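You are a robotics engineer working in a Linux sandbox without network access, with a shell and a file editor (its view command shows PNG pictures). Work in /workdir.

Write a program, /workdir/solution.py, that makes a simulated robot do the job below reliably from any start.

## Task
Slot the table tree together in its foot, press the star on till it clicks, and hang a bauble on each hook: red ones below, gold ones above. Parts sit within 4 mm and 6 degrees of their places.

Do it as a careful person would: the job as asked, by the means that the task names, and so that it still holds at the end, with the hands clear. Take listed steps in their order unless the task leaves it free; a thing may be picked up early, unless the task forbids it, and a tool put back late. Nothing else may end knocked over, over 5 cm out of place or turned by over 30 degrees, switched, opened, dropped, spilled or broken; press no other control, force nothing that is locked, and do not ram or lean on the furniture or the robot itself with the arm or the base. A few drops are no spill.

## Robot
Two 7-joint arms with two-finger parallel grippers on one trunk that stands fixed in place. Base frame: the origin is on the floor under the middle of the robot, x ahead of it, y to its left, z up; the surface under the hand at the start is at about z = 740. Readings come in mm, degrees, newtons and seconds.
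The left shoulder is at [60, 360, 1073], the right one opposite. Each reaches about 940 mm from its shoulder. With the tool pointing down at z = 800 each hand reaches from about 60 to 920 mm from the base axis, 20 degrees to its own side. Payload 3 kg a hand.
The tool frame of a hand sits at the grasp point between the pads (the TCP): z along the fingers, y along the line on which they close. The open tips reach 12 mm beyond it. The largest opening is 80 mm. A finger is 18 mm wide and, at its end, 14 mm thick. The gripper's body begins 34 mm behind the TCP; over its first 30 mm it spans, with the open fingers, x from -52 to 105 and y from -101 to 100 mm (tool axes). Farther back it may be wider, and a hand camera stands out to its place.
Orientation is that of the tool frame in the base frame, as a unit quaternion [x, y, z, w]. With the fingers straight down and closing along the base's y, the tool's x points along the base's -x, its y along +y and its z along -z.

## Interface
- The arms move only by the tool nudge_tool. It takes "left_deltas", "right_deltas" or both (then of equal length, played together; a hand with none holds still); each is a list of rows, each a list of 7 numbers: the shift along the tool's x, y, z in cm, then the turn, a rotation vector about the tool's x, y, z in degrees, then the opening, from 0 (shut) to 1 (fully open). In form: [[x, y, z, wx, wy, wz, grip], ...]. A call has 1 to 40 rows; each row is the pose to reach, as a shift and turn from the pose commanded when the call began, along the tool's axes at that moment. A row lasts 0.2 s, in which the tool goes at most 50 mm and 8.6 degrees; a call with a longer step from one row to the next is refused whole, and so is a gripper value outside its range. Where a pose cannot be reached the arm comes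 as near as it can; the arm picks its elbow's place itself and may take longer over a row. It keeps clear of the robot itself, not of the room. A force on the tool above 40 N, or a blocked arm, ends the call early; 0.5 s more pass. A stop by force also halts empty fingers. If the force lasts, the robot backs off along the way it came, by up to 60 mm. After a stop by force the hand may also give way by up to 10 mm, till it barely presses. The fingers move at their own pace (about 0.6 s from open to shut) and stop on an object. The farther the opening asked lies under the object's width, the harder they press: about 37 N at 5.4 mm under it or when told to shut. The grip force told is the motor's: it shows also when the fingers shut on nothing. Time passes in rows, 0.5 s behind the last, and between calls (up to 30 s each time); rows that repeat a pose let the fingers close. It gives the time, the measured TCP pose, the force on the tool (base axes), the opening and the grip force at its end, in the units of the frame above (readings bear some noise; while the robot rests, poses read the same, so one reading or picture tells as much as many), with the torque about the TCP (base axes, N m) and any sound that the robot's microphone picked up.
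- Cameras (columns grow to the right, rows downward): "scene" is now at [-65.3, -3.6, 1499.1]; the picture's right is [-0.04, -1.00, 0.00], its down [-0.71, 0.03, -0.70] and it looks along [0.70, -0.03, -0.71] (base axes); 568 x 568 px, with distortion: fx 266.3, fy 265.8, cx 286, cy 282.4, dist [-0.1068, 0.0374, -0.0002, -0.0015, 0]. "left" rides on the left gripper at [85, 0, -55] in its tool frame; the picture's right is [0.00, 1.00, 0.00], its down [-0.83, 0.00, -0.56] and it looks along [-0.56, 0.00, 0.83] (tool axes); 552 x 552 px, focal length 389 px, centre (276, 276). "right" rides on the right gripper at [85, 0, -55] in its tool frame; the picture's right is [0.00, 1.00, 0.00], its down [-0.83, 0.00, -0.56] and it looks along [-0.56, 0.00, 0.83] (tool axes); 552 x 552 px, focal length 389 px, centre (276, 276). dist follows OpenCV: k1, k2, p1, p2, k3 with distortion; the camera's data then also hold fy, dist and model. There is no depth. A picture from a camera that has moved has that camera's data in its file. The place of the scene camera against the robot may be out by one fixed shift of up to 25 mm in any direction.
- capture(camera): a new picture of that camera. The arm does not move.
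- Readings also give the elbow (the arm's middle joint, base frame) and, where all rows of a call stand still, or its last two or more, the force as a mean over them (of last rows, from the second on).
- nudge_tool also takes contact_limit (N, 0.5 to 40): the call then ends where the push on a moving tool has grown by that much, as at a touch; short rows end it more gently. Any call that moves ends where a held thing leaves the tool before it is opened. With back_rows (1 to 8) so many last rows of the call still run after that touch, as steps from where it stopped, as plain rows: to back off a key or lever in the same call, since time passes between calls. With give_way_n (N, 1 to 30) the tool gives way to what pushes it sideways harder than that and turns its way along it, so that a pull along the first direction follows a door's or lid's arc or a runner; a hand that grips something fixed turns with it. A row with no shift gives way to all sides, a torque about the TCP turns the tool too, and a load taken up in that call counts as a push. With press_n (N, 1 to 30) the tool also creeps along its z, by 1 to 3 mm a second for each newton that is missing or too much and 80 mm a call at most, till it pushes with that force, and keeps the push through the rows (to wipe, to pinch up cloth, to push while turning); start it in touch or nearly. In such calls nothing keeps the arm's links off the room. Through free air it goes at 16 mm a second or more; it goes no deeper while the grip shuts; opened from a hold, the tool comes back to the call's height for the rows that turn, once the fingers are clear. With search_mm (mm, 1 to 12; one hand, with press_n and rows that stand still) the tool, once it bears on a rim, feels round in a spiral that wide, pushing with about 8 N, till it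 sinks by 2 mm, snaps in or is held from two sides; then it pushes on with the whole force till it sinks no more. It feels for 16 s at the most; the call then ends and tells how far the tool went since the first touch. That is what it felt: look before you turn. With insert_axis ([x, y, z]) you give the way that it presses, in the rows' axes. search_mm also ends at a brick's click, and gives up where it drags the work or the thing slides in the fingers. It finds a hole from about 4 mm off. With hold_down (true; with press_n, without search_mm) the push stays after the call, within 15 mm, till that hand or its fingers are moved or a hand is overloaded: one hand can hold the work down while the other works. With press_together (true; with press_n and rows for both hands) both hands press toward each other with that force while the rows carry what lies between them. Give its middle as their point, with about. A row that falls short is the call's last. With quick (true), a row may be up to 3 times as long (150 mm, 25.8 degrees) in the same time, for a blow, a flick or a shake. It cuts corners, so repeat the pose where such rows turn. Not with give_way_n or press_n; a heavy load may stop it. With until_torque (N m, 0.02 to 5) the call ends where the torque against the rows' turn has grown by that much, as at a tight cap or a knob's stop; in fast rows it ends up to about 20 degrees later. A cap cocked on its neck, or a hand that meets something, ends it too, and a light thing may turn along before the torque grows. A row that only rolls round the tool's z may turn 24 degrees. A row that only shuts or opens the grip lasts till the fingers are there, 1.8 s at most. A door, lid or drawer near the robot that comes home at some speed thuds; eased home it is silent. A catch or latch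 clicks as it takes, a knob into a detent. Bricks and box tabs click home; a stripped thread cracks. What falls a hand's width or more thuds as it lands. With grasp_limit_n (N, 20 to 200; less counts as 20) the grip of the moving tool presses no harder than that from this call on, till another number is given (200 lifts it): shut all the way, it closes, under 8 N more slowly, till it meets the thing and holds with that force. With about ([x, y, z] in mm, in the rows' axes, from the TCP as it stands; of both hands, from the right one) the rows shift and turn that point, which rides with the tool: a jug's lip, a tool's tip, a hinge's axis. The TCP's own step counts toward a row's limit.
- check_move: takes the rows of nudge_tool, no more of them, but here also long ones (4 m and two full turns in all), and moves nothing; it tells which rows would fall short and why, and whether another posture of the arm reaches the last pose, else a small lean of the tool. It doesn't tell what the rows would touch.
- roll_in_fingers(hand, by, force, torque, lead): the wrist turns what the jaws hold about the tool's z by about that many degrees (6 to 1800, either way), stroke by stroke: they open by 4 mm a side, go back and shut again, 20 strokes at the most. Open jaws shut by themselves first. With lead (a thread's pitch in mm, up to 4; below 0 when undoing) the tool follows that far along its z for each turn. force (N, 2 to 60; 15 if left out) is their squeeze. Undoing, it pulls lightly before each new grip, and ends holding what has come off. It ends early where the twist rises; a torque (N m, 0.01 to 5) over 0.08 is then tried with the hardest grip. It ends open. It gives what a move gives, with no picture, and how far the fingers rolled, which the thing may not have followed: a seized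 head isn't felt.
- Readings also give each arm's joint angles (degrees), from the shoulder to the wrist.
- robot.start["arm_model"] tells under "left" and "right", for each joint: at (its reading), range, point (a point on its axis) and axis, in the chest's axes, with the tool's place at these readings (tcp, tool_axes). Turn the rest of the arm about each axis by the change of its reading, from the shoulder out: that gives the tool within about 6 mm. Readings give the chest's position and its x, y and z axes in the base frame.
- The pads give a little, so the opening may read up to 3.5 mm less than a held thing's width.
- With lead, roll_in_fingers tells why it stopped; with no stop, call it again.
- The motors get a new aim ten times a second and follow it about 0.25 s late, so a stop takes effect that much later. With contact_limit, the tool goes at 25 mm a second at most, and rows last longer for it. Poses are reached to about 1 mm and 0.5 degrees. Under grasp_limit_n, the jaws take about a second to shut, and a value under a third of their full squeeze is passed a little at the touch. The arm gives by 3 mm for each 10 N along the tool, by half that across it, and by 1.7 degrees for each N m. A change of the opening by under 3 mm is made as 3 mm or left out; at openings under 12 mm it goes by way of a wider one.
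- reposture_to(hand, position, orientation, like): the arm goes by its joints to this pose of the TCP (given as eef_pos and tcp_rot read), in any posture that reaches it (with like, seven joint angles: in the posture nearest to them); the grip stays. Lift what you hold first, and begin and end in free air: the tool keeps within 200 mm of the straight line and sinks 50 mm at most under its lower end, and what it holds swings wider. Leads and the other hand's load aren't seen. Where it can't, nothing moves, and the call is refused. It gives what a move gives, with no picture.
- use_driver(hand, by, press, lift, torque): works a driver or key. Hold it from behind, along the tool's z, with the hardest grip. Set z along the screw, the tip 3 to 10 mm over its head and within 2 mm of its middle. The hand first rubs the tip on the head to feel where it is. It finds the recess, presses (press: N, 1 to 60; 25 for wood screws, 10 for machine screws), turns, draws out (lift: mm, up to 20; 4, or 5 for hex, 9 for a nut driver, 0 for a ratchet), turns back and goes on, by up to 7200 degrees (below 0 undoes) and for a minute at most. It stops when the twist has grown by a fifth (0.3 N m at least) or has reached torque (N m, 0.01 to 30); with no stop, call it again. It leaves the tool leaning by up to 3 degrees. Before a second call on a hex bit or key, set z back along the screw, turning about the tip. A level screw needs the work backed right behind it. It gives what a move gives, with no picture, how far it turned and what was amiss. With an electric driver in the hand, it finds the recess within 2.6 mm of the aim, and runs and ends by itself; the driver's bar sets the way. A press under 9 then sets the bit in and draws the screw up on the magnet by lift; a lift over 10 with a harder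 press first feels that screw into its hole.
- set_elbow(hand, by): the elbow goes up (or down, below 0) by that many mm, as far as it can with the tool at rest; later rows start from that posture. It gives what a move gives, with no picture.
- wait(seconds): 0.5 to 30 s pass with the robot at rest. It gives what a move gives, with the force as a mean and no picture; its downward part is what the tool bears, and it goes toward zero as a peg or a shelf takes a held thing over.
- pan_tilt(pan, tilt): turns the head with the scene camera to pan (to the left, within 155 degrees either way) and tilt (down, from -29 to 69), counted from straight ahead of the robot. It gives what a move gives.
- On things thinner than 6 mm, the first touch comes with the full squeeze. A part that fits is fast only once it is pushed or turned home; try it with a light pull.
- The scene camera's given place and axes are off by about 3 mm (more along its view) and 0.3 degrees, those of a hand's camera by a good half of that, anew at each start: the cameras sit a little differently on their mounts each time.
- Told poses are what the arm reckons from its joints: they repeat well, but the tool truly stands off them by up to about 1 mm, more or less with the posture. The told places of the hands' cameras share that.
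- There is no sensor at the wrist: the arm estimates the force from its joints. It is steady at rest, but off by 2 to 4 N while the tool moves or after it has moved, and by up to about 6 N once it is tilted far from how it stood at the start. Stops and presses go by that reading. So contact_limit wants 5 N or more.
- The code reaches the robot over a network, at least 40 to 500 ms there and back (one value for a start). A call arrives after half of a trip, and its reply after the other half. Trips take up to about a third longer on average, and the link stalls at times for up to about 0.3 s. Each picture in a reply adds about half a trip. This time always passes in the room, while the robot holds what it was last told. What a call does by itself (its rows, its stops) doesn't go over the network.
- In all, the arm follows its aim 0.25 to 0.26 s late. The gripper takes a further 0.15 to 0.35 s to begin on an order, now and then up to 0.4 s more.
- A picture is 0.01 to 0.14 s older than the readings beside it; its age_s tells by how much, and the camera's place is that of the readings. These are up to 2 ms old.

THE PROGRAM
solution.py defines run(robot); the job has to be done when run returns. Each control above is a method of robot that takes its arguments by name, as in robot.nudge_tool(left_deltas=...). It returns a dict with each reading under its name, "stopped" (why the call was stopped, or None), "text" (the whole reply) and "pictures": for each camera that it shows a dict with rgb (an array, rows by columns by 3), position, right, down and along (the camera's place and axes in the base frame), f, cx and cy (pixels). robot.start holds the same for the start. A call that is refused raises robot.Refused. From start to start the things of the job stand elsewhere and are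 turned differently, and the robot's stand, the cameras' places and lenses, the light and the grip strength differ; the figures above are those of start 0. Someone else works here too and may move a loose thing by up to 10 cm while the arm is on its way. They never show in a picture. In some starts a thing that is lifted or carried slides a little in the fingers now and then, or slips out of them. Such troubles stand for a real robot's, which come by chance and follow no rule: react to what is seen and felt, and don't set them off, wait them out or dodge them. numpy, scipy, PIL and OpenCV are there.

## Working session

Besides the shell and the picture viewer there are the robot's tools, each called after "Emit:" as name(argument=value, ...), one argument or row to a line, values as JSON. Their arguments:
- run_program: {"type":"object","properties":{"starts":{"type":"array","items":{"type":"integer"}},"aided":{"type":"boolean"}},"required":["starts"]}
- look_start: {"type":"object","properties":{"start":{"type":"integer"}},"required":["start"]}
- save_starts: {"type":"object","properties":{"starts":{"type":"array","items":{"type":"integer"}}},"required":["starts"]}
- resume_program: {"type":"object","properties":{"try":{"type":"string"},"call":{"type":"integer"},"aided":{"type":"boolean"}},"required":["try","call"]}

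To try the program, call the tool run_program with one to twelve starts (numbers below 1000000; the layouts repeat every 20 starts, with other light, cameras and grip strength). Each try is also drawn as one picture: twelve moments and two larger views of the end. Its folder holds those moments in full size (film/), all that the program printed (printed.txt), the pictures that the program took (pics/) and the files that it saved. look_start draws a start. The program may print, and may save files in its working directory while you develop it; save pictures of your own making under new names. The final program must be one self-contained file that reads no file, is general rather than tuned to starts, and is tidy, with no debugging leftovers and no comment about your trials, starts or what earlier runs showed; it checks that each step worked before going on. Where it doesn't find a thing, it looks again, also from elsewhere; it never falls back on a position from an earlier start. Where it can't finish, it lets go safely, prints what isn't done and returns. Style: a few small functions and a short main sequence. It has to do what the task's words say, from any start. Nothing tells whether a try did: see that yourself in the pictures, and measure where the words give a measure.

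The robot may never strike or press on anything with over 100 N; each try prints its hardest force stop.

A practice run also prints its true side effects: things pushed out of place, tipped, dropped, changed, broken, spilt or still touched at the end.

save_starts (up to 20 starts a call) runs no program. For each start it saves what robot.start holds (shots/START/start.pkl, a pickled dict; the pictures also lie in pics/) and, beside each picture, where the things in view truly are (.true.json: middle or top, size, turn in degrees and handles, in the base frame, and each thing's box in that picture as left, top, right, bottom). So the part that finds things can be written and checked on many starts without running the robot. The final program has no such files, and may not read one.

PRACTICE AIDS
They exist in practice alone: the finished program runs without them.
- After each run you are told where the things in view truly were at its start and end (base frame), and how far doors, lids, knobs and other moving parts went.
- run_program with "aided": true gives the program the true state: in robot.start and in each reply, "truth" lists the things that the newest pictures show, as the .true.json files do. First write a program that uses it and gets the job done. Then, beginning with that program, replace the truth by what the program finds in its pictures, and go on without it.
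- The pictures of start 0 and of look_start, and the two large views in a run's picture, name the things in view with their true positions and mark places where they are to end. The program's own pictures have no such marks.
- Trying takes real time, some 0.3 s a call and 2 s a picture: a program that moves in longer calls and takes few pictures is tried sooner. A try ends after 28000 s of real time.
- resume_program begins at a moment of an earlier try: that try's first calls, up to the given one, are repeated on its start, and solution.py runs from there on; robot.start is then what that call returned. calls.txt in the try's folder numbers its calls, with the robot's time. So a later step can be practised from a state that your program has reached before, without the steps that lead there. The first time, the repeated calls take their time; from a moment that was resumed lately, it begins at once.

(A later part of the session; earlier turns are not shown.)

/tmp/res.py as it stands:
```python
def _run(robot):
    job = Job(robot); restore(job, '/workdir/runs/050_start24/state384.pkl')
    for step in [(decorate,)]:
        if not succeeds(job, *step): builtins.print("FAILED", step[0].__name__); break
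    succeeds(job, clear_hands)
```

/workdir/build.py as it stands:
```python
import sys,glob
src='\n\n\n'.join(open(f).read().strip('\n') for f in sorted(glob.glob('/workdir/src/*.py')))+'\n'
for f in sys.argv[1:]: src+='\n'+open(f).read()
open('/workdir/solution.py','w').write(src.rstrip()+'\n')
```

Emit:
run_program(
  starts=[21,22,26,27,28,29],
  aided=true,
)

```text
start 21: the program ran to its end; ended at 1598 s after 1119 calls; force stops 0; side effects: tree bauble5 on the floor; picture: runs/057_start21/film.png
truly, at the start (base frame, mm): tree foot middle [702.0, 13.0, 750.0], turned -148.0 degrees; four-hook tree half middle [923.0, 104.0, 844.0], turned -153.0 degrees; two-hook tree half middle [905.0, 185.0, 850.0], turned -153.0 degrees; hanging bauble middle [460.0, -58.0, 776.0], turned -99.0 degrees; hanging bauble middle [510.0, -126.0, 776.0], turned -99.0 degrees; hanging bauble middle [451.0, -117.0, 776.0], turned -99.0 degrees; hanging bauble middle [520.0, -67.0, 776.0], turned -99.0 degrees; hanging bauble middle [442.0, -176.0, 776.0], turned -99.0 degrees; hanging bauble middle [501.0, -185.0, 776.0], turned -99.0 degrees; tree star middle [570.0, -135.0, 785.0], turned 171.0 degrees; bauble board middle [510.0, -126.0, 751.0], turned -99.0 degrees
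truly, at the end (base frame, mm): tree foot middle [697.0, 14.0, 750.0], turned -148.0 degrees; four-hook tree half middle [697.0, 14.0, 846.0], turned -148.0 degrees; two-hook tree half middle [692.0, 23.0, 852.0], turned 121.0 degrees; hanging bauble middle [632.0, -26.0, 795.0], turned -149.0 degrees; hanging bauble middle [763.0, 55.0, 795.0], turned 32.0 degrees; hanging bauble middle [750.0, 47.0, 855.0], turned 32.0 degrees; hanging bauble middle [666.0, 68.0, 856.0], turned -60.0 degrees; hanging bauble middle [399.0, -640.0, 9.0], turned -143.0 degrees; hanging bauble middle [644.0, -18.0, 855.0], turned 30.0 degrees; tree star middle [697.0, 14.0, 975.0], turned 78.0 degrees; bauble board middle [511.0, -126.0, 751.0], turned -99.0 degrees
DROP: hang_bauble call 284 from [ 442.  -176.7  826.2]
hang_bauble: the held thing left the tool
hang_bauble: stopped in row 9 (right hand): the held thing left the tool; the commanded pose is now the measur
hang_bauble: it found no way there; nothing moved
DROP: hang_bauble call 547 from [ 441.9 -177.   813. ]
hang_bauble: the held thing left the tool
hang_bauble: the red bauble is nowhere to be seen
hang_bauble: the red bauble is nowhere to be seen
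hang_bauble: stopped in row 5 (right hand): the held thing left the tool; the commanded pose is now the measur
hang_bauble: the red bauble is nowhere to be seen
hang_bauble: the red bauble is nowhere to be seen
hang_bauble: the red bauble is nowhere to be seen
hang_bauble: the red bauble is nowhere to be seen
hang_bauble: the red bauble is nowhere to be seen
Not done: hang a red bauble on the left side.

start 22: the program ran to its end; ended at 1358 s after 844 calls; force stops 1, the hardest at 40 N; side effects: none; picture: runs/057_start22/film.png
truly, at the start (base frame, mm): tree foot middle [706.0, 0.0, 750.0], turned -141.0 degrees; four-hook tree half middle [789.0, 175.0, 844.0], turned -149.0 degrees; two-hook tree half middle [766.0, 254.0, 850.0], turned -149.0 degrees; hanging bauble middle [485.0, -49.0, 776.0], turned -129.0 degrees; hanging bauble middle [493.0, -134.0, 776.0], turned -129.0 degrees; hanging bauble middle [447.0, -96.0, 776.0], turned -129.0 degrees; hanging bauble middle [531.0, -88.0, 776.0], turned -129.0 degrees; hanging bauble middle [408.0, -142.0, 776.0], turned -129.0 degrees; hanging bauble middle [455.0, -180.0, 776.0], turned -129.0 degrees; tree star middle [539.0, -172.0, 785.0], turned 141.0 degrees; bauble board middle [493.0, -134.0, 751.0], turned -129.0 degrees; tree board middle [782.0, 217.0, 748.0], turned -149.0 degrees
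truly, at the end (base frame, mm): tree foot middle [708.0, -4.0, 750.0], turned -141.0 degrees; four-hook tree half middle [708.0, -4.0, 846.0], turned -141.0 degrees; two-hook tree half middle [701.0, 5.0, 852.0], turned 129.0 degrees; hanging bauble middle [648.0, -51.0, 796.0], turned 33.0 degrees; hanging bauble middle [766.0, 44.0, 795.0], turned 41.0 degrees; hanging bauble middle [669.0, 45.0, 855.0], turned 128.0 degrees; hanging bauble middle [662.0, -43.0, 856.0], turned -142.0 degrees; hanging bauble middle [659.0, 56.0, 796.0], turned 124.0 degrees; hanging bauble middle [755.0, 35.0, 855.0], turned 40.0 degrees; tree star middle [707.0, -3.0, 975.0], turned 79.0 degrees; bauble board middle [493.0, -135.0, 751.0], turned -129.0 degrees
DROP: hang_bauble call 251 from [548.4 -97.3 853.8]
hang_bauble: the held thing left the tool
DROP: hang_bauble call 409 from [634.1 -64.5 791.2]
hang_bauble: the held thing left the tool
hang_bauble: the hand has no room to pick it up
hang_bauble: the bauble is no longer where it was seen
hang_bauble: the bauble is no longer where it was seen
hang_bauble: the hand has no room to pick it up
The tree is done.

start 26: the program ran to its end; ended at 998 s after 688 calls; force stops 0; side effects: none; picture: runs/057_start26/film.png
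truly, at the start (base frame, mm): tree foot middle [709.0, -24.0, 750.0], turned -155.0 degrees; four-hook tree half middle [835.0, 122.0, 844.0], turned -165.0 degrees; two-hook tree half middle [835.0, 205.0, 850.0], turned -165.0 degrees; hanging bauble middle [515.0, -54.0, 776.0], turned -120.0 degrees; hanging bauble middle [538.0, -136.0, 776.0], turned -120.0 degrees; hanging bauble middle [486.0, -107.0, 776.0], turned -120.0 degrees; hanging bauble middle [567.0, -84.0, 776.0], turned -120.0 degrees; hanging bauble middle [456.0, -159.0, 776.0], turned -120.0 degrees; hanging bauble middle [508.0, -188.0, 776.0], turned -120.0 degrees; tree star middle [590.0, -166.0, 785.0], turned 150.0 degrees; bauble board middle [538.0, -136.0, 751.0], turned -120.0 degrees; tree board middle [840.0, 165.0, 748.0], turned -165.0 degrees
truly, at the end (base frame, mm): tree foot middle [708.0, -21.0, 750.0], turned -152.0 degrees; four-hook tree half middle [706.0, -17.0, 846.0], turned -152.0 degrees; two-hook tree half middle [700.0, -7.0, 852.0], turned 118.0 degrees; hanging bauble middle [639.0, -56.0, 795.0], turned -152.0 degrees; hanging bauble middle [671.0, 47.0, 793.0], turned 118.0 degrees; hanging bauble middle [760.0, 12.0, 855.0], turned 29.0 degrees; hanging bauble middle [651.0, -47.0, 855.0], turned -151.0 degrees; hanging bauble middle [774.0, 17.0, 795.0], turned 32.0 degrees; hanging bauble middle [675.0, 39.0, 853.0], turned 118.0 degrees; tree star middle [702.0, -11.0, 976.0], turned 81.0 degrees; bauble board middle [538.0, -137.0, 751.0], turned -120.0 degrees
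DROP: hang_bauble call 250 from [ 599.1 -129.   857.2]
hang_bauble: the held thing left the tool
hang_bauble: stopped in row 4 (right hand): the held thing left the tool; the commanded pose is now the measur
DROP: hang_bauble call 446 from [ 538.4 -137.2  799.8]
hang_bauble: the held thing left the tool
The tree is done.

start 27: the program ran to its end; ended at 1710 s after 967 calls; force stops 0; side effects: none; picture: runs/057_start27/film.png
truly, at the start (base frame, mm): tree foot middle [677.0, 4.0, 750.0], turned -114.0 degrees; four-hook tree half middle [930.0, 73.0, 844.0], turned -146.0 degrees; two-hook tree half middle [904.0, 152.0, 850.0], turned -146.0 degrees; hanging bauble middle [525.0, -77.0, 776.0], turned -118.0 degrees; hanging bauble middle [549.0, -158.0, 776.0], turned -118.0 degrees; hanging bauble middle [496.0, -130.0, 776.0], turned -118.0 degrees; hanging bauble middle [577.0, -105.0, 776.0], turned -118.0 degrees; hanging bauble middle [468.0, -182.0, 776.0], turned -118.0 degrees; hanging bauble middle [521.0, -211.0, 776.0], turned -118.0 degrees; tree star middle [602.0, -187.0, 785.0], turned 152.0 degrees; bauble board middle [549.0, -158.0, 751.0], turned -118.0 degrees
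truly, at the end (base frame, mm): tree foot middle [678.0, 4.0, 750.0], turned -114.0 degrees; four-hook tree half middle [677.0, 4.0, 846.0], turned -114.0 degrees; two-hook tree half middle [667.0, 9.0, 852.0], turned 156.0 degrees; hanging bauble middle [608.0, 36.0, 795.0], turned 155.0 degrees; hanging bauble middle [708.0, 74.0, 795.0], turned 68.0 degrees; hanging bauble middle [619.0, 31.0, 855.0], turned 157.0 degrees; hanging bauble middle [652.0, -55.0, 855.0], turned -113.0 degrees; hanging bauble middle [471.0, -182.0, 776.0], turned -150.0 degrees; hanging bauble middle [703.0, 61.0, 855.0], turned 66.0 degrees; tree star middle [677.0, 4.0, 975.0], turned 80.0 degrees; bauble board middle [551.0, -159.0, 751.0], turned -118.0 degrees
DROP: hang_bauble call 233 from [ 469.2 -183.5  827.3]
hang_bauble: the held thing left the tool
hang_bauble: the right hand fell short by 58 mm, 1 degrees
hang_bauble: it found no way there; nothing moved
hang_bauble: it found no way there; nothing moved
hang_bauble: it found no way there; nothing moved
hang_bauble: it found no way there; nothing moved
hang_bauble: it found no way there; nothing moved
hang_bauble: it found no way there; nothing moved
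hang_bauble: it found no way there; nothing moved
check_baubles: it found no way there; nothing moved
check_baubles: it found no way there; nothing moved
check_baubles: it found no way there; nothing moved
check_baubles: it found no way there; nothing moved
hang_bauble: it found no way there; nothing moved
hang_bauble: stopped in row 14 (right hand): the held thing left the tool; the commanded pose is now the measu
hang_bauble: something is in the way of the hand
hang_bauble: something is in the way of the hand
hang_bauble: the right hand fell short by 35 mm, 28 degrees
DROP: hang_bauble call 884 from [ 579.3 -106.2  800.6]
hang_bauble: the held thing left the tool
Not done: hang a red bauble on the near side.

start 28: the program ran to its end; ended at 932 s after 622 calls; force stops 0; side effects: none; picture: runs/057_start28/film.png
truly, at the start (base frame, mm): tree foot middle [713.0, -28.0, 750.0], turned -129.0 degrees; four-hook tree half middle [886.0, 95.0, 844.0], turned -146.0 degrees; two-hook tree half middle [859.0, 173.0, 850.0], turned -146.0 degrees; hanging bauble middle [422.0, -13.0, 776.0], turned -133.0 degrees; hanging bauble middle [426.0, -98.0, 776.0], turned -133.0 degrees; hanging bauble middle [382.0, -57.0, 776.0], turned -133.0 degrees; hanging bauble middle [466.0, -54.0, 776.0], turned -133.0 degrees; hanging bauble middle [341.0, -101.0, 776.0], turned -133.0 degrees; hanging bauble middle [385.0, -142.0, 776.0], turned -133.0 degrees; tree star middle [470.0, -138.0, 785.0], turned 137.0 degrees; bauble board middle [426.0, -98.0, 751.0], turned -133.0 degrees
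truly, at the end (base frame, mm): tree foot middle [713.0, -32.0, 750.0], turned -129.0 degrees; four-hook tree half middle [713.0, -32.0, 846.0], turned -128.0 degrees; two-hook tree half middle [705.0, -25.0, 852.0], turned 140.0 degrees; hanging bauble middle [667.0, -92.0, 796.0], turned -128.0 degrees; hanging bauble middle [653.0, 16.0, 796.0], turned 140.0 degrees; hanging bauble middle [752.0, 18.0, 855.0], turned 52.0 degrees; hanging bauble middle [674.0, -81.0, 855.0], turned 50.0 degrees; hanging bauble middle [761.0, 29.0, 795.0], turned 52.0 degrees; hanging bauble middle [664.0, 8.0, 855.0], turned 140.0 degrees; tree star middle [713.0, -32.0, 975.0], turned 76.0 degrees; bauble board middle [429.0, -98.0, 751.0], turned -132.0 degrees
DROP: hang_bauble call 255 from [606.2 -80.9 860.2]
hang_bauble: the held thing left the tool
DROP: hang_bauble call 392 from [606.3 -83.8 860.3]
hang_bauble: the held thing left the tool
The tree is done.

start 29: the program ran to its end; ended at 1665 s after 1134 calls; force stops 0; side effects: tree bauble2 on the floor; tree bauble5 on the floor; picture: runs/057_start29/film.png
truly, at the start (base frame, mm): tree foot middle [733.0, 24.0, 750.0], turned -152.0 degrees; four-hook tree half middle [926.0, 101.0, 844.0], turned -127.0 degrees; two-hook tree half middle [875.0, 166.0, 850.0], turned -127.0 degrees; hanging bauble middle [506.0, -48.0, 776.0], turned -141.0 degrees; hanging bauble middle [497.0, -133.0, 776.0], turned -141.0 degrees; hanging bauble middle [459.0, -86.0, 776.0], turned -141.0 degrees; hanging bauble middle [544.0, -95.0, 776.0], turned -141.0 degrees; hanging bauble middle [412.0, -123.0, 776.0], turned -141.0 degrees; hanging bauble middle [450.0, -170.0, 776.0], turned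 -141.0 degrees; tree star middle [534.0, -180.0, 785.0], turned 129.0 degrees; bauble board middle [497.0, -133.0, 751.0], turned -141.0 degrees
truly, at the end (base frame, mm): tree foot middle [734.0, 25.0, 750.0], turned -159.0 degrees; four-hook tree half middle [733.0, 25.0, 846.0], turned -159.0 degrees; two-hook tree half middle [730.0, 35.0, 852.0], turned 110.0 degrees; hanging bauble middle [806.0, 53.0, 795.0], turned 24.0 degrees; hanging bauble middle [712.0, 83.0, 855.0], turned 110.0 degrees; hanging bauble middle [675.0, 3.0, 855.0], turned -160.0 degrees; hanging bauble middle [793.0, 48.0, 855.0], turned 23.0 degrees; tree star middle [734.0, 25.0, 975.0], turned 71.0 degrees; bauble board middle [495.0, -132.0, 751.0], turned -142.0 degrees
DROP: hang_bauble call 239 from [665.  -40.4 792.9]
hang_bauble: the held thing left the tool
DROP: hang_bauble call 281 from [648.3 -56.2 861.3]
hang_bauble: the held thing left the tool
hang_bauble: the right hand fell short by 37 mm, 18 degrees
hang_bauble: it found no way there; nothing moved
hang_bauble: it found no way there; nothing moved
hang_bauble: it found no way there; nothing moved
hang_bauble: it found no way there; nothing moved
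hang_bauble: it found no way there; nothing moved
hang_bauble: it found no way there; nothing moved
hang_bauble: it found no way there; nothing moved
hang_bauble: it found no way there; nothing moved
hang_bauble: it found no way there; nothing moved
hang_bauble: it found no way there; nothing moved
hang_bauble: it found no way there; nothing moved
hang_bauble: it found no way there; nothing moved
hang_bauble: it found no way there; nothing moved
hang_bauble: it found no way there; nothing moved
hang_bauble: it found no way there; nothing moved
hang_bauble: it found no way there; nothing moved
check_baubles: it found no way there; nothing moved
check_baubles: it found no way there; nothing moved
check_baubles: it found no way there; nothing moved
check_baubles: it found no way there; nothing moved
hang_bauble: it found no way there; nothing moved
hang_bauble: stopped in row 7 (right hand): the held thing left the tool; the commanded pose is now the measur
hang_bauble: stopped in row 9 (right hand): the held thing left the tool; the commanded pose is now the measur
hang_bauble: stopped in row 22 (right hand): the held thing left the tool; the commanded pose is now the measu
hang_bauble: the red bauble is nowhere to be seen
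hang_bauble: the red bauble is nowhere to be seen
hang_bauble: the red bauble is nowhere to be seen
hang_bauble: the red bauble is nowhere to be seen
Not done: hang a red bauble on the left side, hang a red bauble on the near side.
```

```bash
cd /workdir && ls && wc -l src/*.py && cat dev/lg3.sh && cat dev/res.sh
```

```text
build.py
dev
final_candidate1.py
pics
runs
shots
solution.py
src
src_bak1
src_bak2
src_bak3
src_bak4
start0
tab.py
  241 src/a_geometry.py
  253 src/b_vision.py
  278 src/c_arm.py
  183 src/d_find.py
   59 src/d_g_stand.py
  240 src/e_tree.py
  102 src/f_star.py
  197 src/g_baubles.py
  123 src/h_main.py
 1676 total
#!/bin/bash
grep -v "capture\|inhand\|across\|sight_hook\|fit[0-9]* hangs\|elbow\|reposture\|hung .* 0.0$" /workdir/runs/$1/log.txt | sed -n "/${2:-==}/,\$p" | awk '/ check /{c++; next} c{print "  (" c " checks failed)"; c=0} !/^  #[0-9]+ t=/ || /stopped|heard/' | sed 's/F=[^]]*]//; s/ q=\[[^]]*\]//; s/stopped in row.*asked.*/touch/; s/the commanded pose.*//; s/fit_halves \([0-9.]*\) four \(\[[^]]*\]\) yaw \([-0-9.]*\).*/tree \1 \2 \3/; s/spot_baubles//; s/\.[0-9]\([] ,]\)/\1/g; s/  */ /g' | cut -c1-${3:-150}
#!/bin/bash
# res.sh RUN N 'steps python list' [extra files]
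cat > /tmp/res.py <<EOT
def _run(robot):
    job = Job(robot); restore(job, '/workdir/runs/$1/state$2.pkl')
    for step in $3:
        if not succeeds(job, *step): builtins.print("FAILED", step[0].__name__); break
    succeeds(job, clear_hands)
EOT
cd /workdir; python build.py dev/log.py dev/main.py /tmp/res.py "${@:4}"
```

```bash
cd /workdir && cat src/a*.py src/b*.py
```

```text
"""Slots the table tree together, presses its star on and hangs its six baubles.

Lengths are in mm and angles in degrees. A pose is a 4 x 4 matrix in the base frame.
"""
import copy
import itertools

import cv2
import numpy as np
from scipy.spatial import KDTree
from scipy.spatial.transform import Rotation

# ---------------------------------------------------------------- geometry

X, Y, Z = np.eye(3)
CORNERS = np.array(list(itertools.product((-1, 1), repeat=3)))


def unit(v):
    return v / np.linalg.norm(v, axis=-1, keepdims=True)


def heading(angle):
    return np.array([np.cos(np.radians(angle)), np.sin(np.radians(angle)), 0.0])


def bearing(v):
    return np.degrees(np.arctan2(v[1], v[0]))


def wrap(angle, period=360):
    return (angle + period / 2) % period - period / 2


def pose(place=(0, 0, 0), turn=(0, 0, 0)):
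    """The pose with this place and this rotation vector."""
    T = np.eye(4)
    T[:3, :3] = Rotation.from_rotvec(np.radians(turn)).as_matrix()
    T[:3, 3] = place
    return T


def upright(place, yaw):
    return pose(place, yaw * Z)


def place_of(T):
    return T[:3, 3]


def yaw_of(T):
    return bearing(T[:3, 0])


def turn_of(T):
    return np.degrees(Rotation.from_matrix(T[:3, :3]).as_rotvec())


def tilt_of(T):
    return np.degrees(np.arccos(np.clip(T[2, 2], -1, 1)))


def inverse(T):
    return np.linalg.inv(T)


def carry(T, points):
    return points @ T[:3, :3].T + T[:3, 3]


def shifted(T, by):
    return pose(by) @ T


def turned(T, angle, pivot):
    """This pose, turned about the upright through the pivot."""
    return upright(pivot, angle) @ shifted(T, -pivot)


def apart(A, B):
    """Distance and angle between two poses."""
    D = inverse(A) @ B
    return np.linalg.norm(place_of(D)), np.linalg.norm(turn_of(D))


def gap(a, b):
    """The least distance between two sets of points."""
    return KDTree(a).query(b)[0].min()


def between(start, ways, step, turn):
    """Poses from start through ways, at most step mm and turn degrees apart."""
    out = []
    for goal in ways:
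        far, angle = apart(start, goal)
        D = inverse(start) @ goal
        n = int(max(1, np.ceil(far / step), np.ceil(angle / turn)))
        out += [start @ pose(place_of(D) * k / n, turn_of(D) * k / n) for k in range(1, n + 1)]
        start = goal
    return out


def tool(place, yaw, lean):
    """Tool pose that faces yaw with the camera behind, the fingers swung forward from straight down by lean."""
    return upright(place, yaw) @ pose(turn=(180 - lean) * Y)


# ---------------------------------------------------------------- the parts

class Sheet:
    """An outline in the x-z plane with a thickness along y, told from its surroundings by a colour."""

    def __init__(self, loops, thickness, colour, spacing, face_only=False):
        self.loops = [np.insert(np.array(loop, float), 1, 0, axis=1) for loop in loops]
        self.half, self.colour, self.face_only = thickness / 2, colour, face_only
        points, along = [], []
        for loop in self.loops:
            for a, b in zip(loop, np.roll(loop, -1, axis=0)):
                n = max(1, int(np.linalg.norm(b - a) / spacing))
                points += [a + (b - a) * (k + 0.5) / n for k in range(n)]
                along += [unit(b - a)] * n
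        self.points, self.along = np.array(points), np.array(along)
        self.outward = np.cross(Y, self.along)
        self.bulk = np.vstack([self.loops[0] + side * self.half * Y for side in (1, -1)])

    def edges(self, eye):
        """Points of the outline as seen from eye, with its direction and the way out of the colour."""
        side = np.full(len(self.points), np.sign(eye[1]))
        if not self.face_only:
            side[np.sum((eye - self.points) * self.outward, axis=1) > 0] *= -1
        points = self.points + np.outer(side * self.half, Y)
        facing = np.abs(unit(eye - points)[:, 1]) > (0.12 if self.face_only else 0)
        return points[facing], self.along[facing], self.outward[facing]


class Ball:
    def __init__(self, radius, colour):
        self.radius, self.colour = radius, colour
        self.bulk = radius * unit(np.array([way for way in itertools.product((-1, 0, 1), repeat=3) if any(way)]))

    def edges(self, eye):
        sight, sine = unit(eye), self.radius / np.linalg.norm(eye)
        a = unit(np.cross(sight, [0.31, 0.17, 0.93]))
        b = np.cross(sight, a)
        angles = np.linspace(0, 2 * np.pi, 48, endpoint=False)[:, None]
        outward = a * np.cos(angles) + b * np.sin(angles)
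        return self.radius * (sine * sight + np.sqrt(1 - sine ** 2) * outward), np.cross(sight, outward), outward


class Tube:
    """The lower end of an upright tube, seen from above or from the side."""

    def __init__(self, radius, height, colour):
        self.radius, self.height, self.colour = radius, height, colour
        self.bulk = CORNERS * (radius, radius, height) + height * Z

    def edges(self, eye):
        wide = np.degrees(np.arccos(self.radius / np.linalg.norm(eye[:2])))
        sides = [(heading(bearing(eye) + a), z) for a in (wide, -wide) for z in np.arange(1.5, self.height, 0.7)]
        rim = [heading(bearing(eye) + a) for a in range(-50, 51, 10)]
        edges = [(self.radius * out + z * Z, Z, out) for out, z in sides]
        edges += [(self.radius * out, np.cross(Z, out), -Z) for out in rim]
        return map(np.array, zip(*edges))


def mirrored(right, left):
    return right + [(-x, z) for x, z in reversed(left)]


def circle(radius, n):
    return [tuple(radius * heading(360 * k / n)[:2]) for k in range(n)]


def hook(tip, z):
    return [(tip, z), (tip, z + 7), (tip - 3, z + 7), (tip - 3, z + 4), (tip - 11, z + 4), (tip - 11, z + 7)]


# A half's frame lies under the middle of its trunk, with x toward its hooks.
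TRUNK, CROWN = [(20.5, 0), (22, 2), (22, 66)], [(18, 166), (34, 166), (7, 200)]
HOOKED = TRUNK + hook(83.5, 66) + [(57.8, 73), (26, 126)] + hook(69.5, 126) + [(42.75, 133)] + CROWN
PLAIN = TRUNK + [(62, 66), (26, 126), (48, 126)] + CROWN
TOP_SLOT, LOW_SLOT = [(4.8, 200), (2.8, 196), (2.8, 100)], [(2.8, 100), (2.8, 4), (4.8, 0)]
PEG = [(2.5, 200), (2.5, 211), (1.5, 212)]
FOUR = Sheet([mirrored(HOOKED + TOP_SLOT, HOOKED + TOP_SLOT)], 5, 'green', 3, True)
TWO = Sheet([mirrored(LOW_SLOT + HOOKED + PEG, LOW_SLOT + PLAIN + PEG)], 5, 'green', 3, True)
NOTCH = {'red': np.array([76.5, 0, 70]), 'gold': np.array([62.5, 0, 130])}
TREE_TOP, PEG_TOP = 200, 212

# The rack's frame lies under its middle, level with the floor of its slots.
RACK_BLOCK = CORNERS * (105, 85, 12)
IN_RACK = {FOUR: pose((16, 40, 0)), TWO: pose((-16, -40, 0))}
IN_FOOT = {FOUR: pose(), TWO: pose(turn=-90 * Z)}

# The foot's frame lies in the middle of its cross, level with the floor of its slots.
FOOT_HALF, FOOT_DEPTH = 50, 15
FOOT_BLOCK = CORNERS * (FOOT_HALF, FOOT_HALF, FOOT_DEPTH)
CROSS = [(2.75, -22.5), (2.75, -2.75), (22.5, -2.75), (22.5, 2.75), (2.75, 2.75), (2.75, 22.5)]
FOOT_TOP = Sheet([mirrored([(50, -50), (50, 50)], [(50, -50), (50, 50)]), mirrored(CROSS, CROSS)[::-1]],
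                 0, 'white', 2.5, True)

# The star's frame lies under its socket; a bauble's lies in its ball, with x along its ring's axis.
STAR_POINTS = [tuple((10.8 if k % 2 == 0 else 24) * heading(36 * k - 90)[:2] + (0, 34)) for k in range(10)]
STAR, SOCKET = Sheet([STAR_POINTS], 8, 'gold', 2), Tube(7, 11, 'gold')
STAR_SHADOW = Sheet([[(7, 0), (7, 18.9), *STAR_POINTS[1:], (-7, 18.9), (-7, 0)]], 8, 'gold', 3)
RING = Sheet([circle(10, 32), circle(7.5, 24)[::-1]], 3, 'gold', 3)
RING_HOLE, BALL_DROP, BALL_RADIUS = 7.5, 23.3, 12.8
RING_PLACE = pose(BALL_DROP * Z, 90 * Z)
BALLS = {colour: Ball(BALL_RADIUS, colour) for colour in NOTCH}

# The board's frame lies in the middle of its top.
BOARD_BLOCK, SEAT_HEIGHT, STAR_SEAT = CORNERS * (95, 95, 8) - 8 * Z, 10, (0, 60, 0)
BOARD_PEG = CORNERS * (3, 3, 12) + STAR_SEAT
SEATS = {'red': np.array([(0, 0, 0), (60, -60, 0), (-60, -60, 0)]),
         'gold': np.array([(60, 0, 0), (-60, 0, 0), (0, -60, 0)])}

# A model is a list of shapes, each with its pose in the thing's frame.
FOOT_MODEL = [(FOOT_TOP, pose((0, 0, FOOT_DEPTH), 90 * X))]
STAR_MODEL = [(STAR, pose()), (SOCKET, pose())]
TABLE_Z = 740
RACK_Z, FOOT_Z, BOARD_Z = TABLE_Z + 4, TABLE_Z + 6, TABLE_Z + 16
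BALL_Z = BOARD_Z + SEAT_HEIGHT


def model(*shapes):
    return [(shape, pose()) for shape in shapes]


def bulk_of(shapes, T):
    """Points round each shape of a thing at this pose."""
    return [carry(T @ local, shape.bulk) for shape, local in shapes]


def rim_of(half, T):
    """Points round each bit of the outline of a half at this pose."""
    return list(carry(T, half.points[:, None] + CORNERS * (1, 4, 0)))


def bauble_model(colour):
    return [(BALLS[colour], pose()), (RING, RING_PLACE)]


# ---------------------------------------------------------------- vision

CONTRAST = {'green': 0.10, 'white': 0.10, 'gold': 0.08, 'red': 0.15}


class View:
    """A picture, its camera and a map for each colour of the parts."""

    def __init__(self, picture, mount=None):
        axes = Rotation.from_matrix(np.transpose([picture[k] for k in ('right', 'down', 'along')]))
        self.told = pose(picture['position'], np.degrees(axes.as_rotvec()))
        self.pose = self.told if mount is None else self.told @ mount
        self.focal = np.array([picture['f'], picture.get('fy', picture['f'])])
        self.centre = np.array([picture['cx'], picture['cy']]) - 0.5
        self.dist = np.array(picture.get('dist', np.zeros(5)), float)
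        rgb = cv2.GaussianBlur(np.asarray(picture['rgb'], np.float32), (0, 0), 0.6)
        r, g, b = cv2.split(np.log(rgb + 8))
        self.maps = {'green': -rgb[..., 0] / 128, 'white': rgb[..., 2] / 128,
                     'red': r - g, 'gold': g - b - 0.6 * (r - g)}
        self.masks = {'green': (r - g < -0.13) & (g - b > 0.13),
                      'white': (np.abs(r - b) < 0.3) & (rgb[..., 2] > 60),
                      'red': r - g > 0.62, 'gold': (self.maps['gold'] > 0.39) & (r - g > -0.05)}
        self.tinged = dict(self.masks, green=(r - g < 0.1) & (g - b > 0.1))
        self.blind = np.zeros(rgb.shape[:2], np.uint8)

    def project(self, points, camera=None):
        camera = self.pose if camera is None else camera
        p = (points - place_of(camera)) @ camera[:3, :3]
        x, y = np.moveaxis(p[..., :2] / np.maximum(p[..., 2:], 5), -1, 0)
        if self.dist.any():
            k1, k2, p1, p2, k3 = self.dist
            s = np.minimum(x * x + y * y, 3)
            g = 1 + s * (k1 + s * (k2 + s * k3))
            x, y = x * g + 2 * p1 * x * y + p2 * (s + 2 * x * x), y * g + p1 * (s + 2 * y * y) + 2 * p2 * x * y
        return np.stack([x, y], axis=-1) * self.focal + self.centre

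    def at_height(self, pixel, z):
        """The point at height z that shows at this pixel."""
        xy = (np.array(pixel, float) - self.centre) / self.focal
        xy = cv2.undistortPoints(xy.reshape(1, 1, 2), np.eye(3), self.dist).ravel()
        ray = self.pose[:3, :3] @ np.append(xy, 1)
        return place_of(self.pose) + ray * (z - self.pose[2, 3]) / min(ray[2], -1e-3)

    def scale(self, point):
        """Pixels per mm at this point."""
        return self.focal[0] / max((point - place_of(self.pose)) @ self.pose[:3, 2], 20)

    def silhouette(self, sheet, T):
        mask = np.zeros_like(self.blind)
        front, back = (self.project(carry(T, sheet.loops[0] + side * sheet.half * Y)) for side in (1, -1))
        for polygon in (front, back, (front + back) / 2):
            cv2.fillPoly(mask, [np.int32(polygon.round())], 1)
        return mask

    def hide(self, points):
        """Marks the convex hull of these points as covered."""
        cv2.fillPoly(self.blind, [cv2.convexHull(np.int32(self.project(points)))], 1)

    def hide_thing(self, shapes, T):
        for points in bulk_of(shapes, T):
            self.hide((points[:, None] + 2 * CORNERS).reshape(-1, 3))


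def sample(image, pixels, border=0.0):
    pixels = np.float32(pixels)
    grid = pixels.reshape(len(pixels), -1, 2)
    values = cv2.remap(np.float32(image), grid[..., 0], grid[..., 1], cv2.INTER_LINEAR, borderValue=border)
    return values.reshape(pixels.shape[:-1])


def in_sight(view, points, covers):
    """Which points lie in the picture, free of the fingers, of the table and of the covering sheets."""
    pixels = view.project(points)
    free = sample(view.blind, pixels, 1.0) == 0
    free &= np.all((pixels > 3) & (pixels < np.array(view.blind.shape[::-1]) - 4), axis=1)
    for sheet, T in covers:
        eye, y = carry(inverse(T), place_of(view.pose))[1], carry(inverse(T), points)[:, 1]
        behind = (y * eye < 0) | (np.abs(y) < 8) | (abs(eye) < 8)
        free &= ~(behind & (sample(cv2.dilate(view.silhouette(sheet, T), np.ones((7, 7))), pixels) > 0))
    return free


def trace(view, shapes, T, reach, covers, floor):
    """Looks for the model's edges within reach (mm) of where pose T puts them.

    Gives the model's points, the edge normals in the picture, and how far along these the edge lies (or NaN).
    """
    found = [(np.zeros((0, 3)), np.zeros((0, 2)), np.zeros(0))]
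    for shape, local in shapes:
        S = T @ local
        points, along, outward = shape.edges(carry(inverse(S), place_of(view.pose)))
        if not len(points):
            continue
        keep = in_sight(view, carry(S, points), covers) & (carry(S, points)[:, 2] > floor)
        if not keep.any():
            continue
        points, along, outward = points[keep], along[keep], outward[keep]
        pixels = view.project(carry(S, points))
        tangent = unit(view.project(carry(S, points + 0.1 * along)) - pixels + 1e-9)
        normal = tangent[:, ::-1] * (1, -1)
        normal *= np.sign(np.sum((view.project(carry(S, points + 0.1 * outward)) - pixels) * normal, 1))[:, None]
        span = np.ceil(max(reach * view.scale(place_of(S)), 2))
        steps = np.arange(-span - 2.5, span + 3, 0.5)
        line = pixels[:, None] + steps[:, None] * normal[:, None]
        values = sum(sample(view.maps[shape.colour], line + k * tangent[:, None], np.nan) for k in (-1, 0, 1)) / 3
        drop = np.nan_to_num(values[:, :-4] - values[:, 4:])
        inside = sum(sample(view.tinged[shape.colour], line[:, 3:-3] - k * normal[:, None]) for k in (1, 2, 3)) > 0.4
        steps, peak = steps[3:-3], drop[:, 1:-1]
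        good = (peak >= drop[:, :-2]) & (peak > drop[:, 2:]) & (peak > CONTRAST[shape.colour]) & inside
        rows, best = np.arange(len(peak)), np.argmax(good * peak / (1 + (steps / span) ** 2), axis=1)
        a, b, c = (drop[rows, best + k] for k in range(3))
        offset = steps[best] + 0.25 * (a - c) / np.minimum(a - 2 * b + c, -1e-9)
        found.append((carry(local, points), normal,
                      np.where(good[rows, best], np.sum(pixels * normal, axis=1) + offset, np.nan)))
    return [np.concatenate(column) for column in zip(*found)]


def fit(views, shapes, guess, spread, reach, covers=(), floor=TABLE_Z, mount_spread=(0,) * 6):
    """Refines a pose on the edges in the views. Spreads tell how far each of its six parts may be off.

    Gives the pose, the share of the edges in sight that agree with it, and the mount of the views' camera.
    Blur moves all edges in or out alike, which the last of the unknowns takes up.
    """
    spread, x = np.array([*spread, *mount_spread, 0.5], float), np.zeros(13)
    free = np.flatnonzero(spread)
    cameras = [view.pose for view in views]

    def poses(x):
        v = x * spread
        return guess @ pose(v[:3], v[3:6]), pose(v[6:9], v[9:12])

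    def misses(x):
        T, mount = poses(x)
        each = [np.sum(view.project(carry(T, points), camera @ mount) * normal, axis=1) - edge
                for view, camera, (points, normal, edge) in zip(views, cameras, traces)]
        return np.concatenate(each) + x[12] * spread[12]

    for share in (1, 0.7, 0.4, 0.2, 0.1):
        traces = [trace(view, shapes, poses(x)[0], reach * share, covers, floor) for view in views]
        softness = max(0.5, 0.3 * reach * share * views[0].scale(place_of(guess)))
        for _ in range(4):
            miss = misses(x)
            seen = np.isfinite(miss)
            slope = np.array([(misses(x + 1e-3 * np.eye(13)[k]) - miss)[seen] * 1e3 for k in free])
            weighted = slope / (1 + (miss[seen] / softness) ** 2) ** 2
            x[free] -= np.linalg.solve(weighted @ slope.T + np.eye(len(free)), weighted @ miss[seen] + x[free])
        for view, camera in zip(views, cameras):
            view.pose = camera @ poses(x)[1]
    agree = np.abs(misses(x)) < max(1.2, 0.7 * views[-1].scale(place_of(guess)))
    return poses(x)[0], agree.sum() / max(len(agree), 25), inverse(views[0].told) @ views[0].pose


def blobs(view, colour, z):
    """Patches of a colour near the robot: their place if they lie at height z, and their area in square mm."""
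    _, _, stats, centres = cv2.connectedComponentsWithStats(np.uint8(view.masks[colour]) & (1 - view.blind))
    found = [(view.at_height(centre, z), area) for centre, area in zip(centres[1:], stats[1:, 4]) if area >= 5]
    return [(p, area / view.scale(p) ** 2) for p, area in found if 200 < p[0] and np.hypot(*p[:2]) < 1150]


def level_grid(z, cell):
    return np.stack(np.meshgrid(np.arange(250, 1100, cell), np.arange(-550, 550, cell), z), axis=-1)[:, :, 0]


def spot_balls(view, colour):
    """Rough centres of the balls of this colour that lie about on the table."""
    grid = level_grid(BALL_Z, 2)
    disc = cv2.getStructuringElement(cv2.MORPH_ELLIPSE, (15, 15))
    filled = cv2.filter2D(sample(view.masks[colour] > view.blind, view.project(grid)), -1, disc / disc.sum())
    filled = cv2.GaussianBlur(filled, (0, 0), 1.5)
    return list(grid[(filled > 0.53) & (filled == cv2.dilate(filled, disc))])


def spot_foot(view):
    """Rough pose of the foot, a white square with a dark cross, and how well it matches."""
    cell = 2.5
    grid = level_grid(FOOT_Z + FOOT_DEPTH, cell)
    pixels = view.project(grid)
    seen = sample(1 - view.blind, pixels) > 0.99
    light = sample(view.maps['white'], pixels) * seen
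    white = sample(view.masks['white'], pixels) * seen
    plan = np.stack(np.meshgrid(*[np.arange(-32, 33) * cell] * 2, 0), axis=-1)[:, :, 0]
    best = (0, None)
    for yaw in range(0, 90, 5):
        far, near = (f(np.abs(carry(upright((0, 0, 0), -yaw), plan)[..., :2]), axis=-1) for f in (np.max, np.min))
        square = cv2.GaussianBlur(np.float32(far < FOOT_HALF), (0, 0), 1)
        cross = cv2.GaussianBlur(np.float32((far < 22.5) & (near < 2.75)), (0, 0), 1)[20:-20, 20:-20]
        score = cv2.matchTemplate(light, -cross, cv2.TM_CCOEFF_NORMED)[20:-20, 20:-20].clip(0)
        score *= cv2.matchTemplate(light + 0.5 * white, square, cv2.TM_CCOEFF_NORMED).clip(0)
        row, column = np.unravel_index(np.argmax(score), score.shape)
        if score[row, column] > best[0]:
            best = (score[row, column], upright(grid[row + 32, column + 32] - FOOT_DEPTH * Z, yaw))
    return best[1], best[0]


def spot_sheets(view, seats, z, middle):
    """Rough poses of upright sheets that stand in these seats at height z, from their colour: the likeliest first."""
    colour = next(iter(seats)).colour
    mask = np.uint8(view.masks[colour]) & (1 - view.blind)

    def overlap(x, y, yaw):
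        drawn = sum(view.silhouette(sheet, upright((x, y, z), yaw) @ seat) for sheet, seat in seats.items()) > 0
        left, top, width, height = cv2.boundingRect(np.uint8(drawn))
        rim = max(width, height) // 8
        box = np.s_[max(top - rim, 0):top + height + rim, max(left - rim, 0):left + width + rim]
        both, either = drawn[box] & mask[box], (drawn[box] | mask[box]) > view.blind[box]
        return np.count_nonzero(both) / (np.count_nonzero(either) + 50)

    def climb(at):
        score, at = overlap(*at), np.array(at)
        for step in (1, 0.5, 0.25, 0.1):
            moves = step * np.vstack([np.eye(3), -np.eye(3)]) * (middle / 6, middle / 6, 16)
            while (best := max((overlap(*(at + move)), tuple(at + move)) for move in moves))[0] > score:
                score, at = best[0], np.array(best[1])
        return score, tuple(at)

    patches = sorted(blobs(view, colour, z + middle), key=lambda blob: -blob[1])[:4]
    seeds = [(*(p + middle / 3 * move)[:2], yaw) for p, _ in patches for yaw in range(0, 360, 20)
             for move in (0 * X, X, -X, Y, -Y)]
    found = sorted(map(climb, sorted(seeds, key=lambda seed: -overlap(*seed))[:8]), reverse=True)
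    return [upright((x, y, z), yaw) for score, (x, y, yaw) in found if score > 0.45]


def guess_poses(views, sheet, local, places, wander):
    """Poses of a thing that lies anyhow at one of these places, from the colour of its sheet: the likeliest first.

    The sheet has the pose local in the thing's frame. Random poses climb to where its outline parts the colours best.
    """
    random, every = np.random.default_rng(0), len(sheet.points) // 60 + 1
    size = np.linalg.norm(carry(local, sheet.points), axis=-1).max()

    def contrast(turns, places, share):
        blur, depth = share * size / 12, max(1, share * np.ptp(sheet.points[:, 2]) / 30)
        probes = [carry(local, (sheet.points + out * depth * sheet.outward)[::every]) for out in (-1.2, 2)]
        points = np.einsum('nij,kpj->nkpi', turns.as_matrix(), probes) + places[:, None, None]
        total = 0.1 * np.minimum(points[:, 0, :, 2].min(axis=1) - TABLE_Z + 2, 0) / blur
        for view in views:
            pixels = view.project(points)
            soft = sample(cv2.GaussianBlur(np.float32(view.masks[sheet.colour]), (0, 0),
                                           blur * view.scale(places[0])), pixels)
            total += np.mean((soft[:, 0] - soft[:, 1]) * (sample(view.blind, pixels[:, 0], 1.0) == 0), axis=1)
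        return total

    turns = Rotation.from_quat(random.normal(size=(3000, 4)))
    places = random.choice(places, 3000) + wander * random.normal(size=(3000, 3))
    for share, kept in zip(np.geomspace(1, 0.15, 12), np.geomspace(120, 8, 12).astype(int)):
        parents = np.argsort(-contrast(turns, places, share))[:kept].repeat(16)
        stir = share * random.normal(size=(2, len(parents), 3)) * (np.arange(len(parents)) % 16 > 0)[:, None]
        turns, places = Rotation.from_rotvec(0.15 * stir[0]) * turns[parents], places[parents] + wander * stir[1]
        best = contrast(turns, places, share).reshape(kept, 16).argmax(axis=1) + 16 * np.arange(kept)
        turns, places = turns[best], places[best]
    return [pose(place, np.degrees(turn)) for place, turn in zip(places, turns.as_rotvec())]
```

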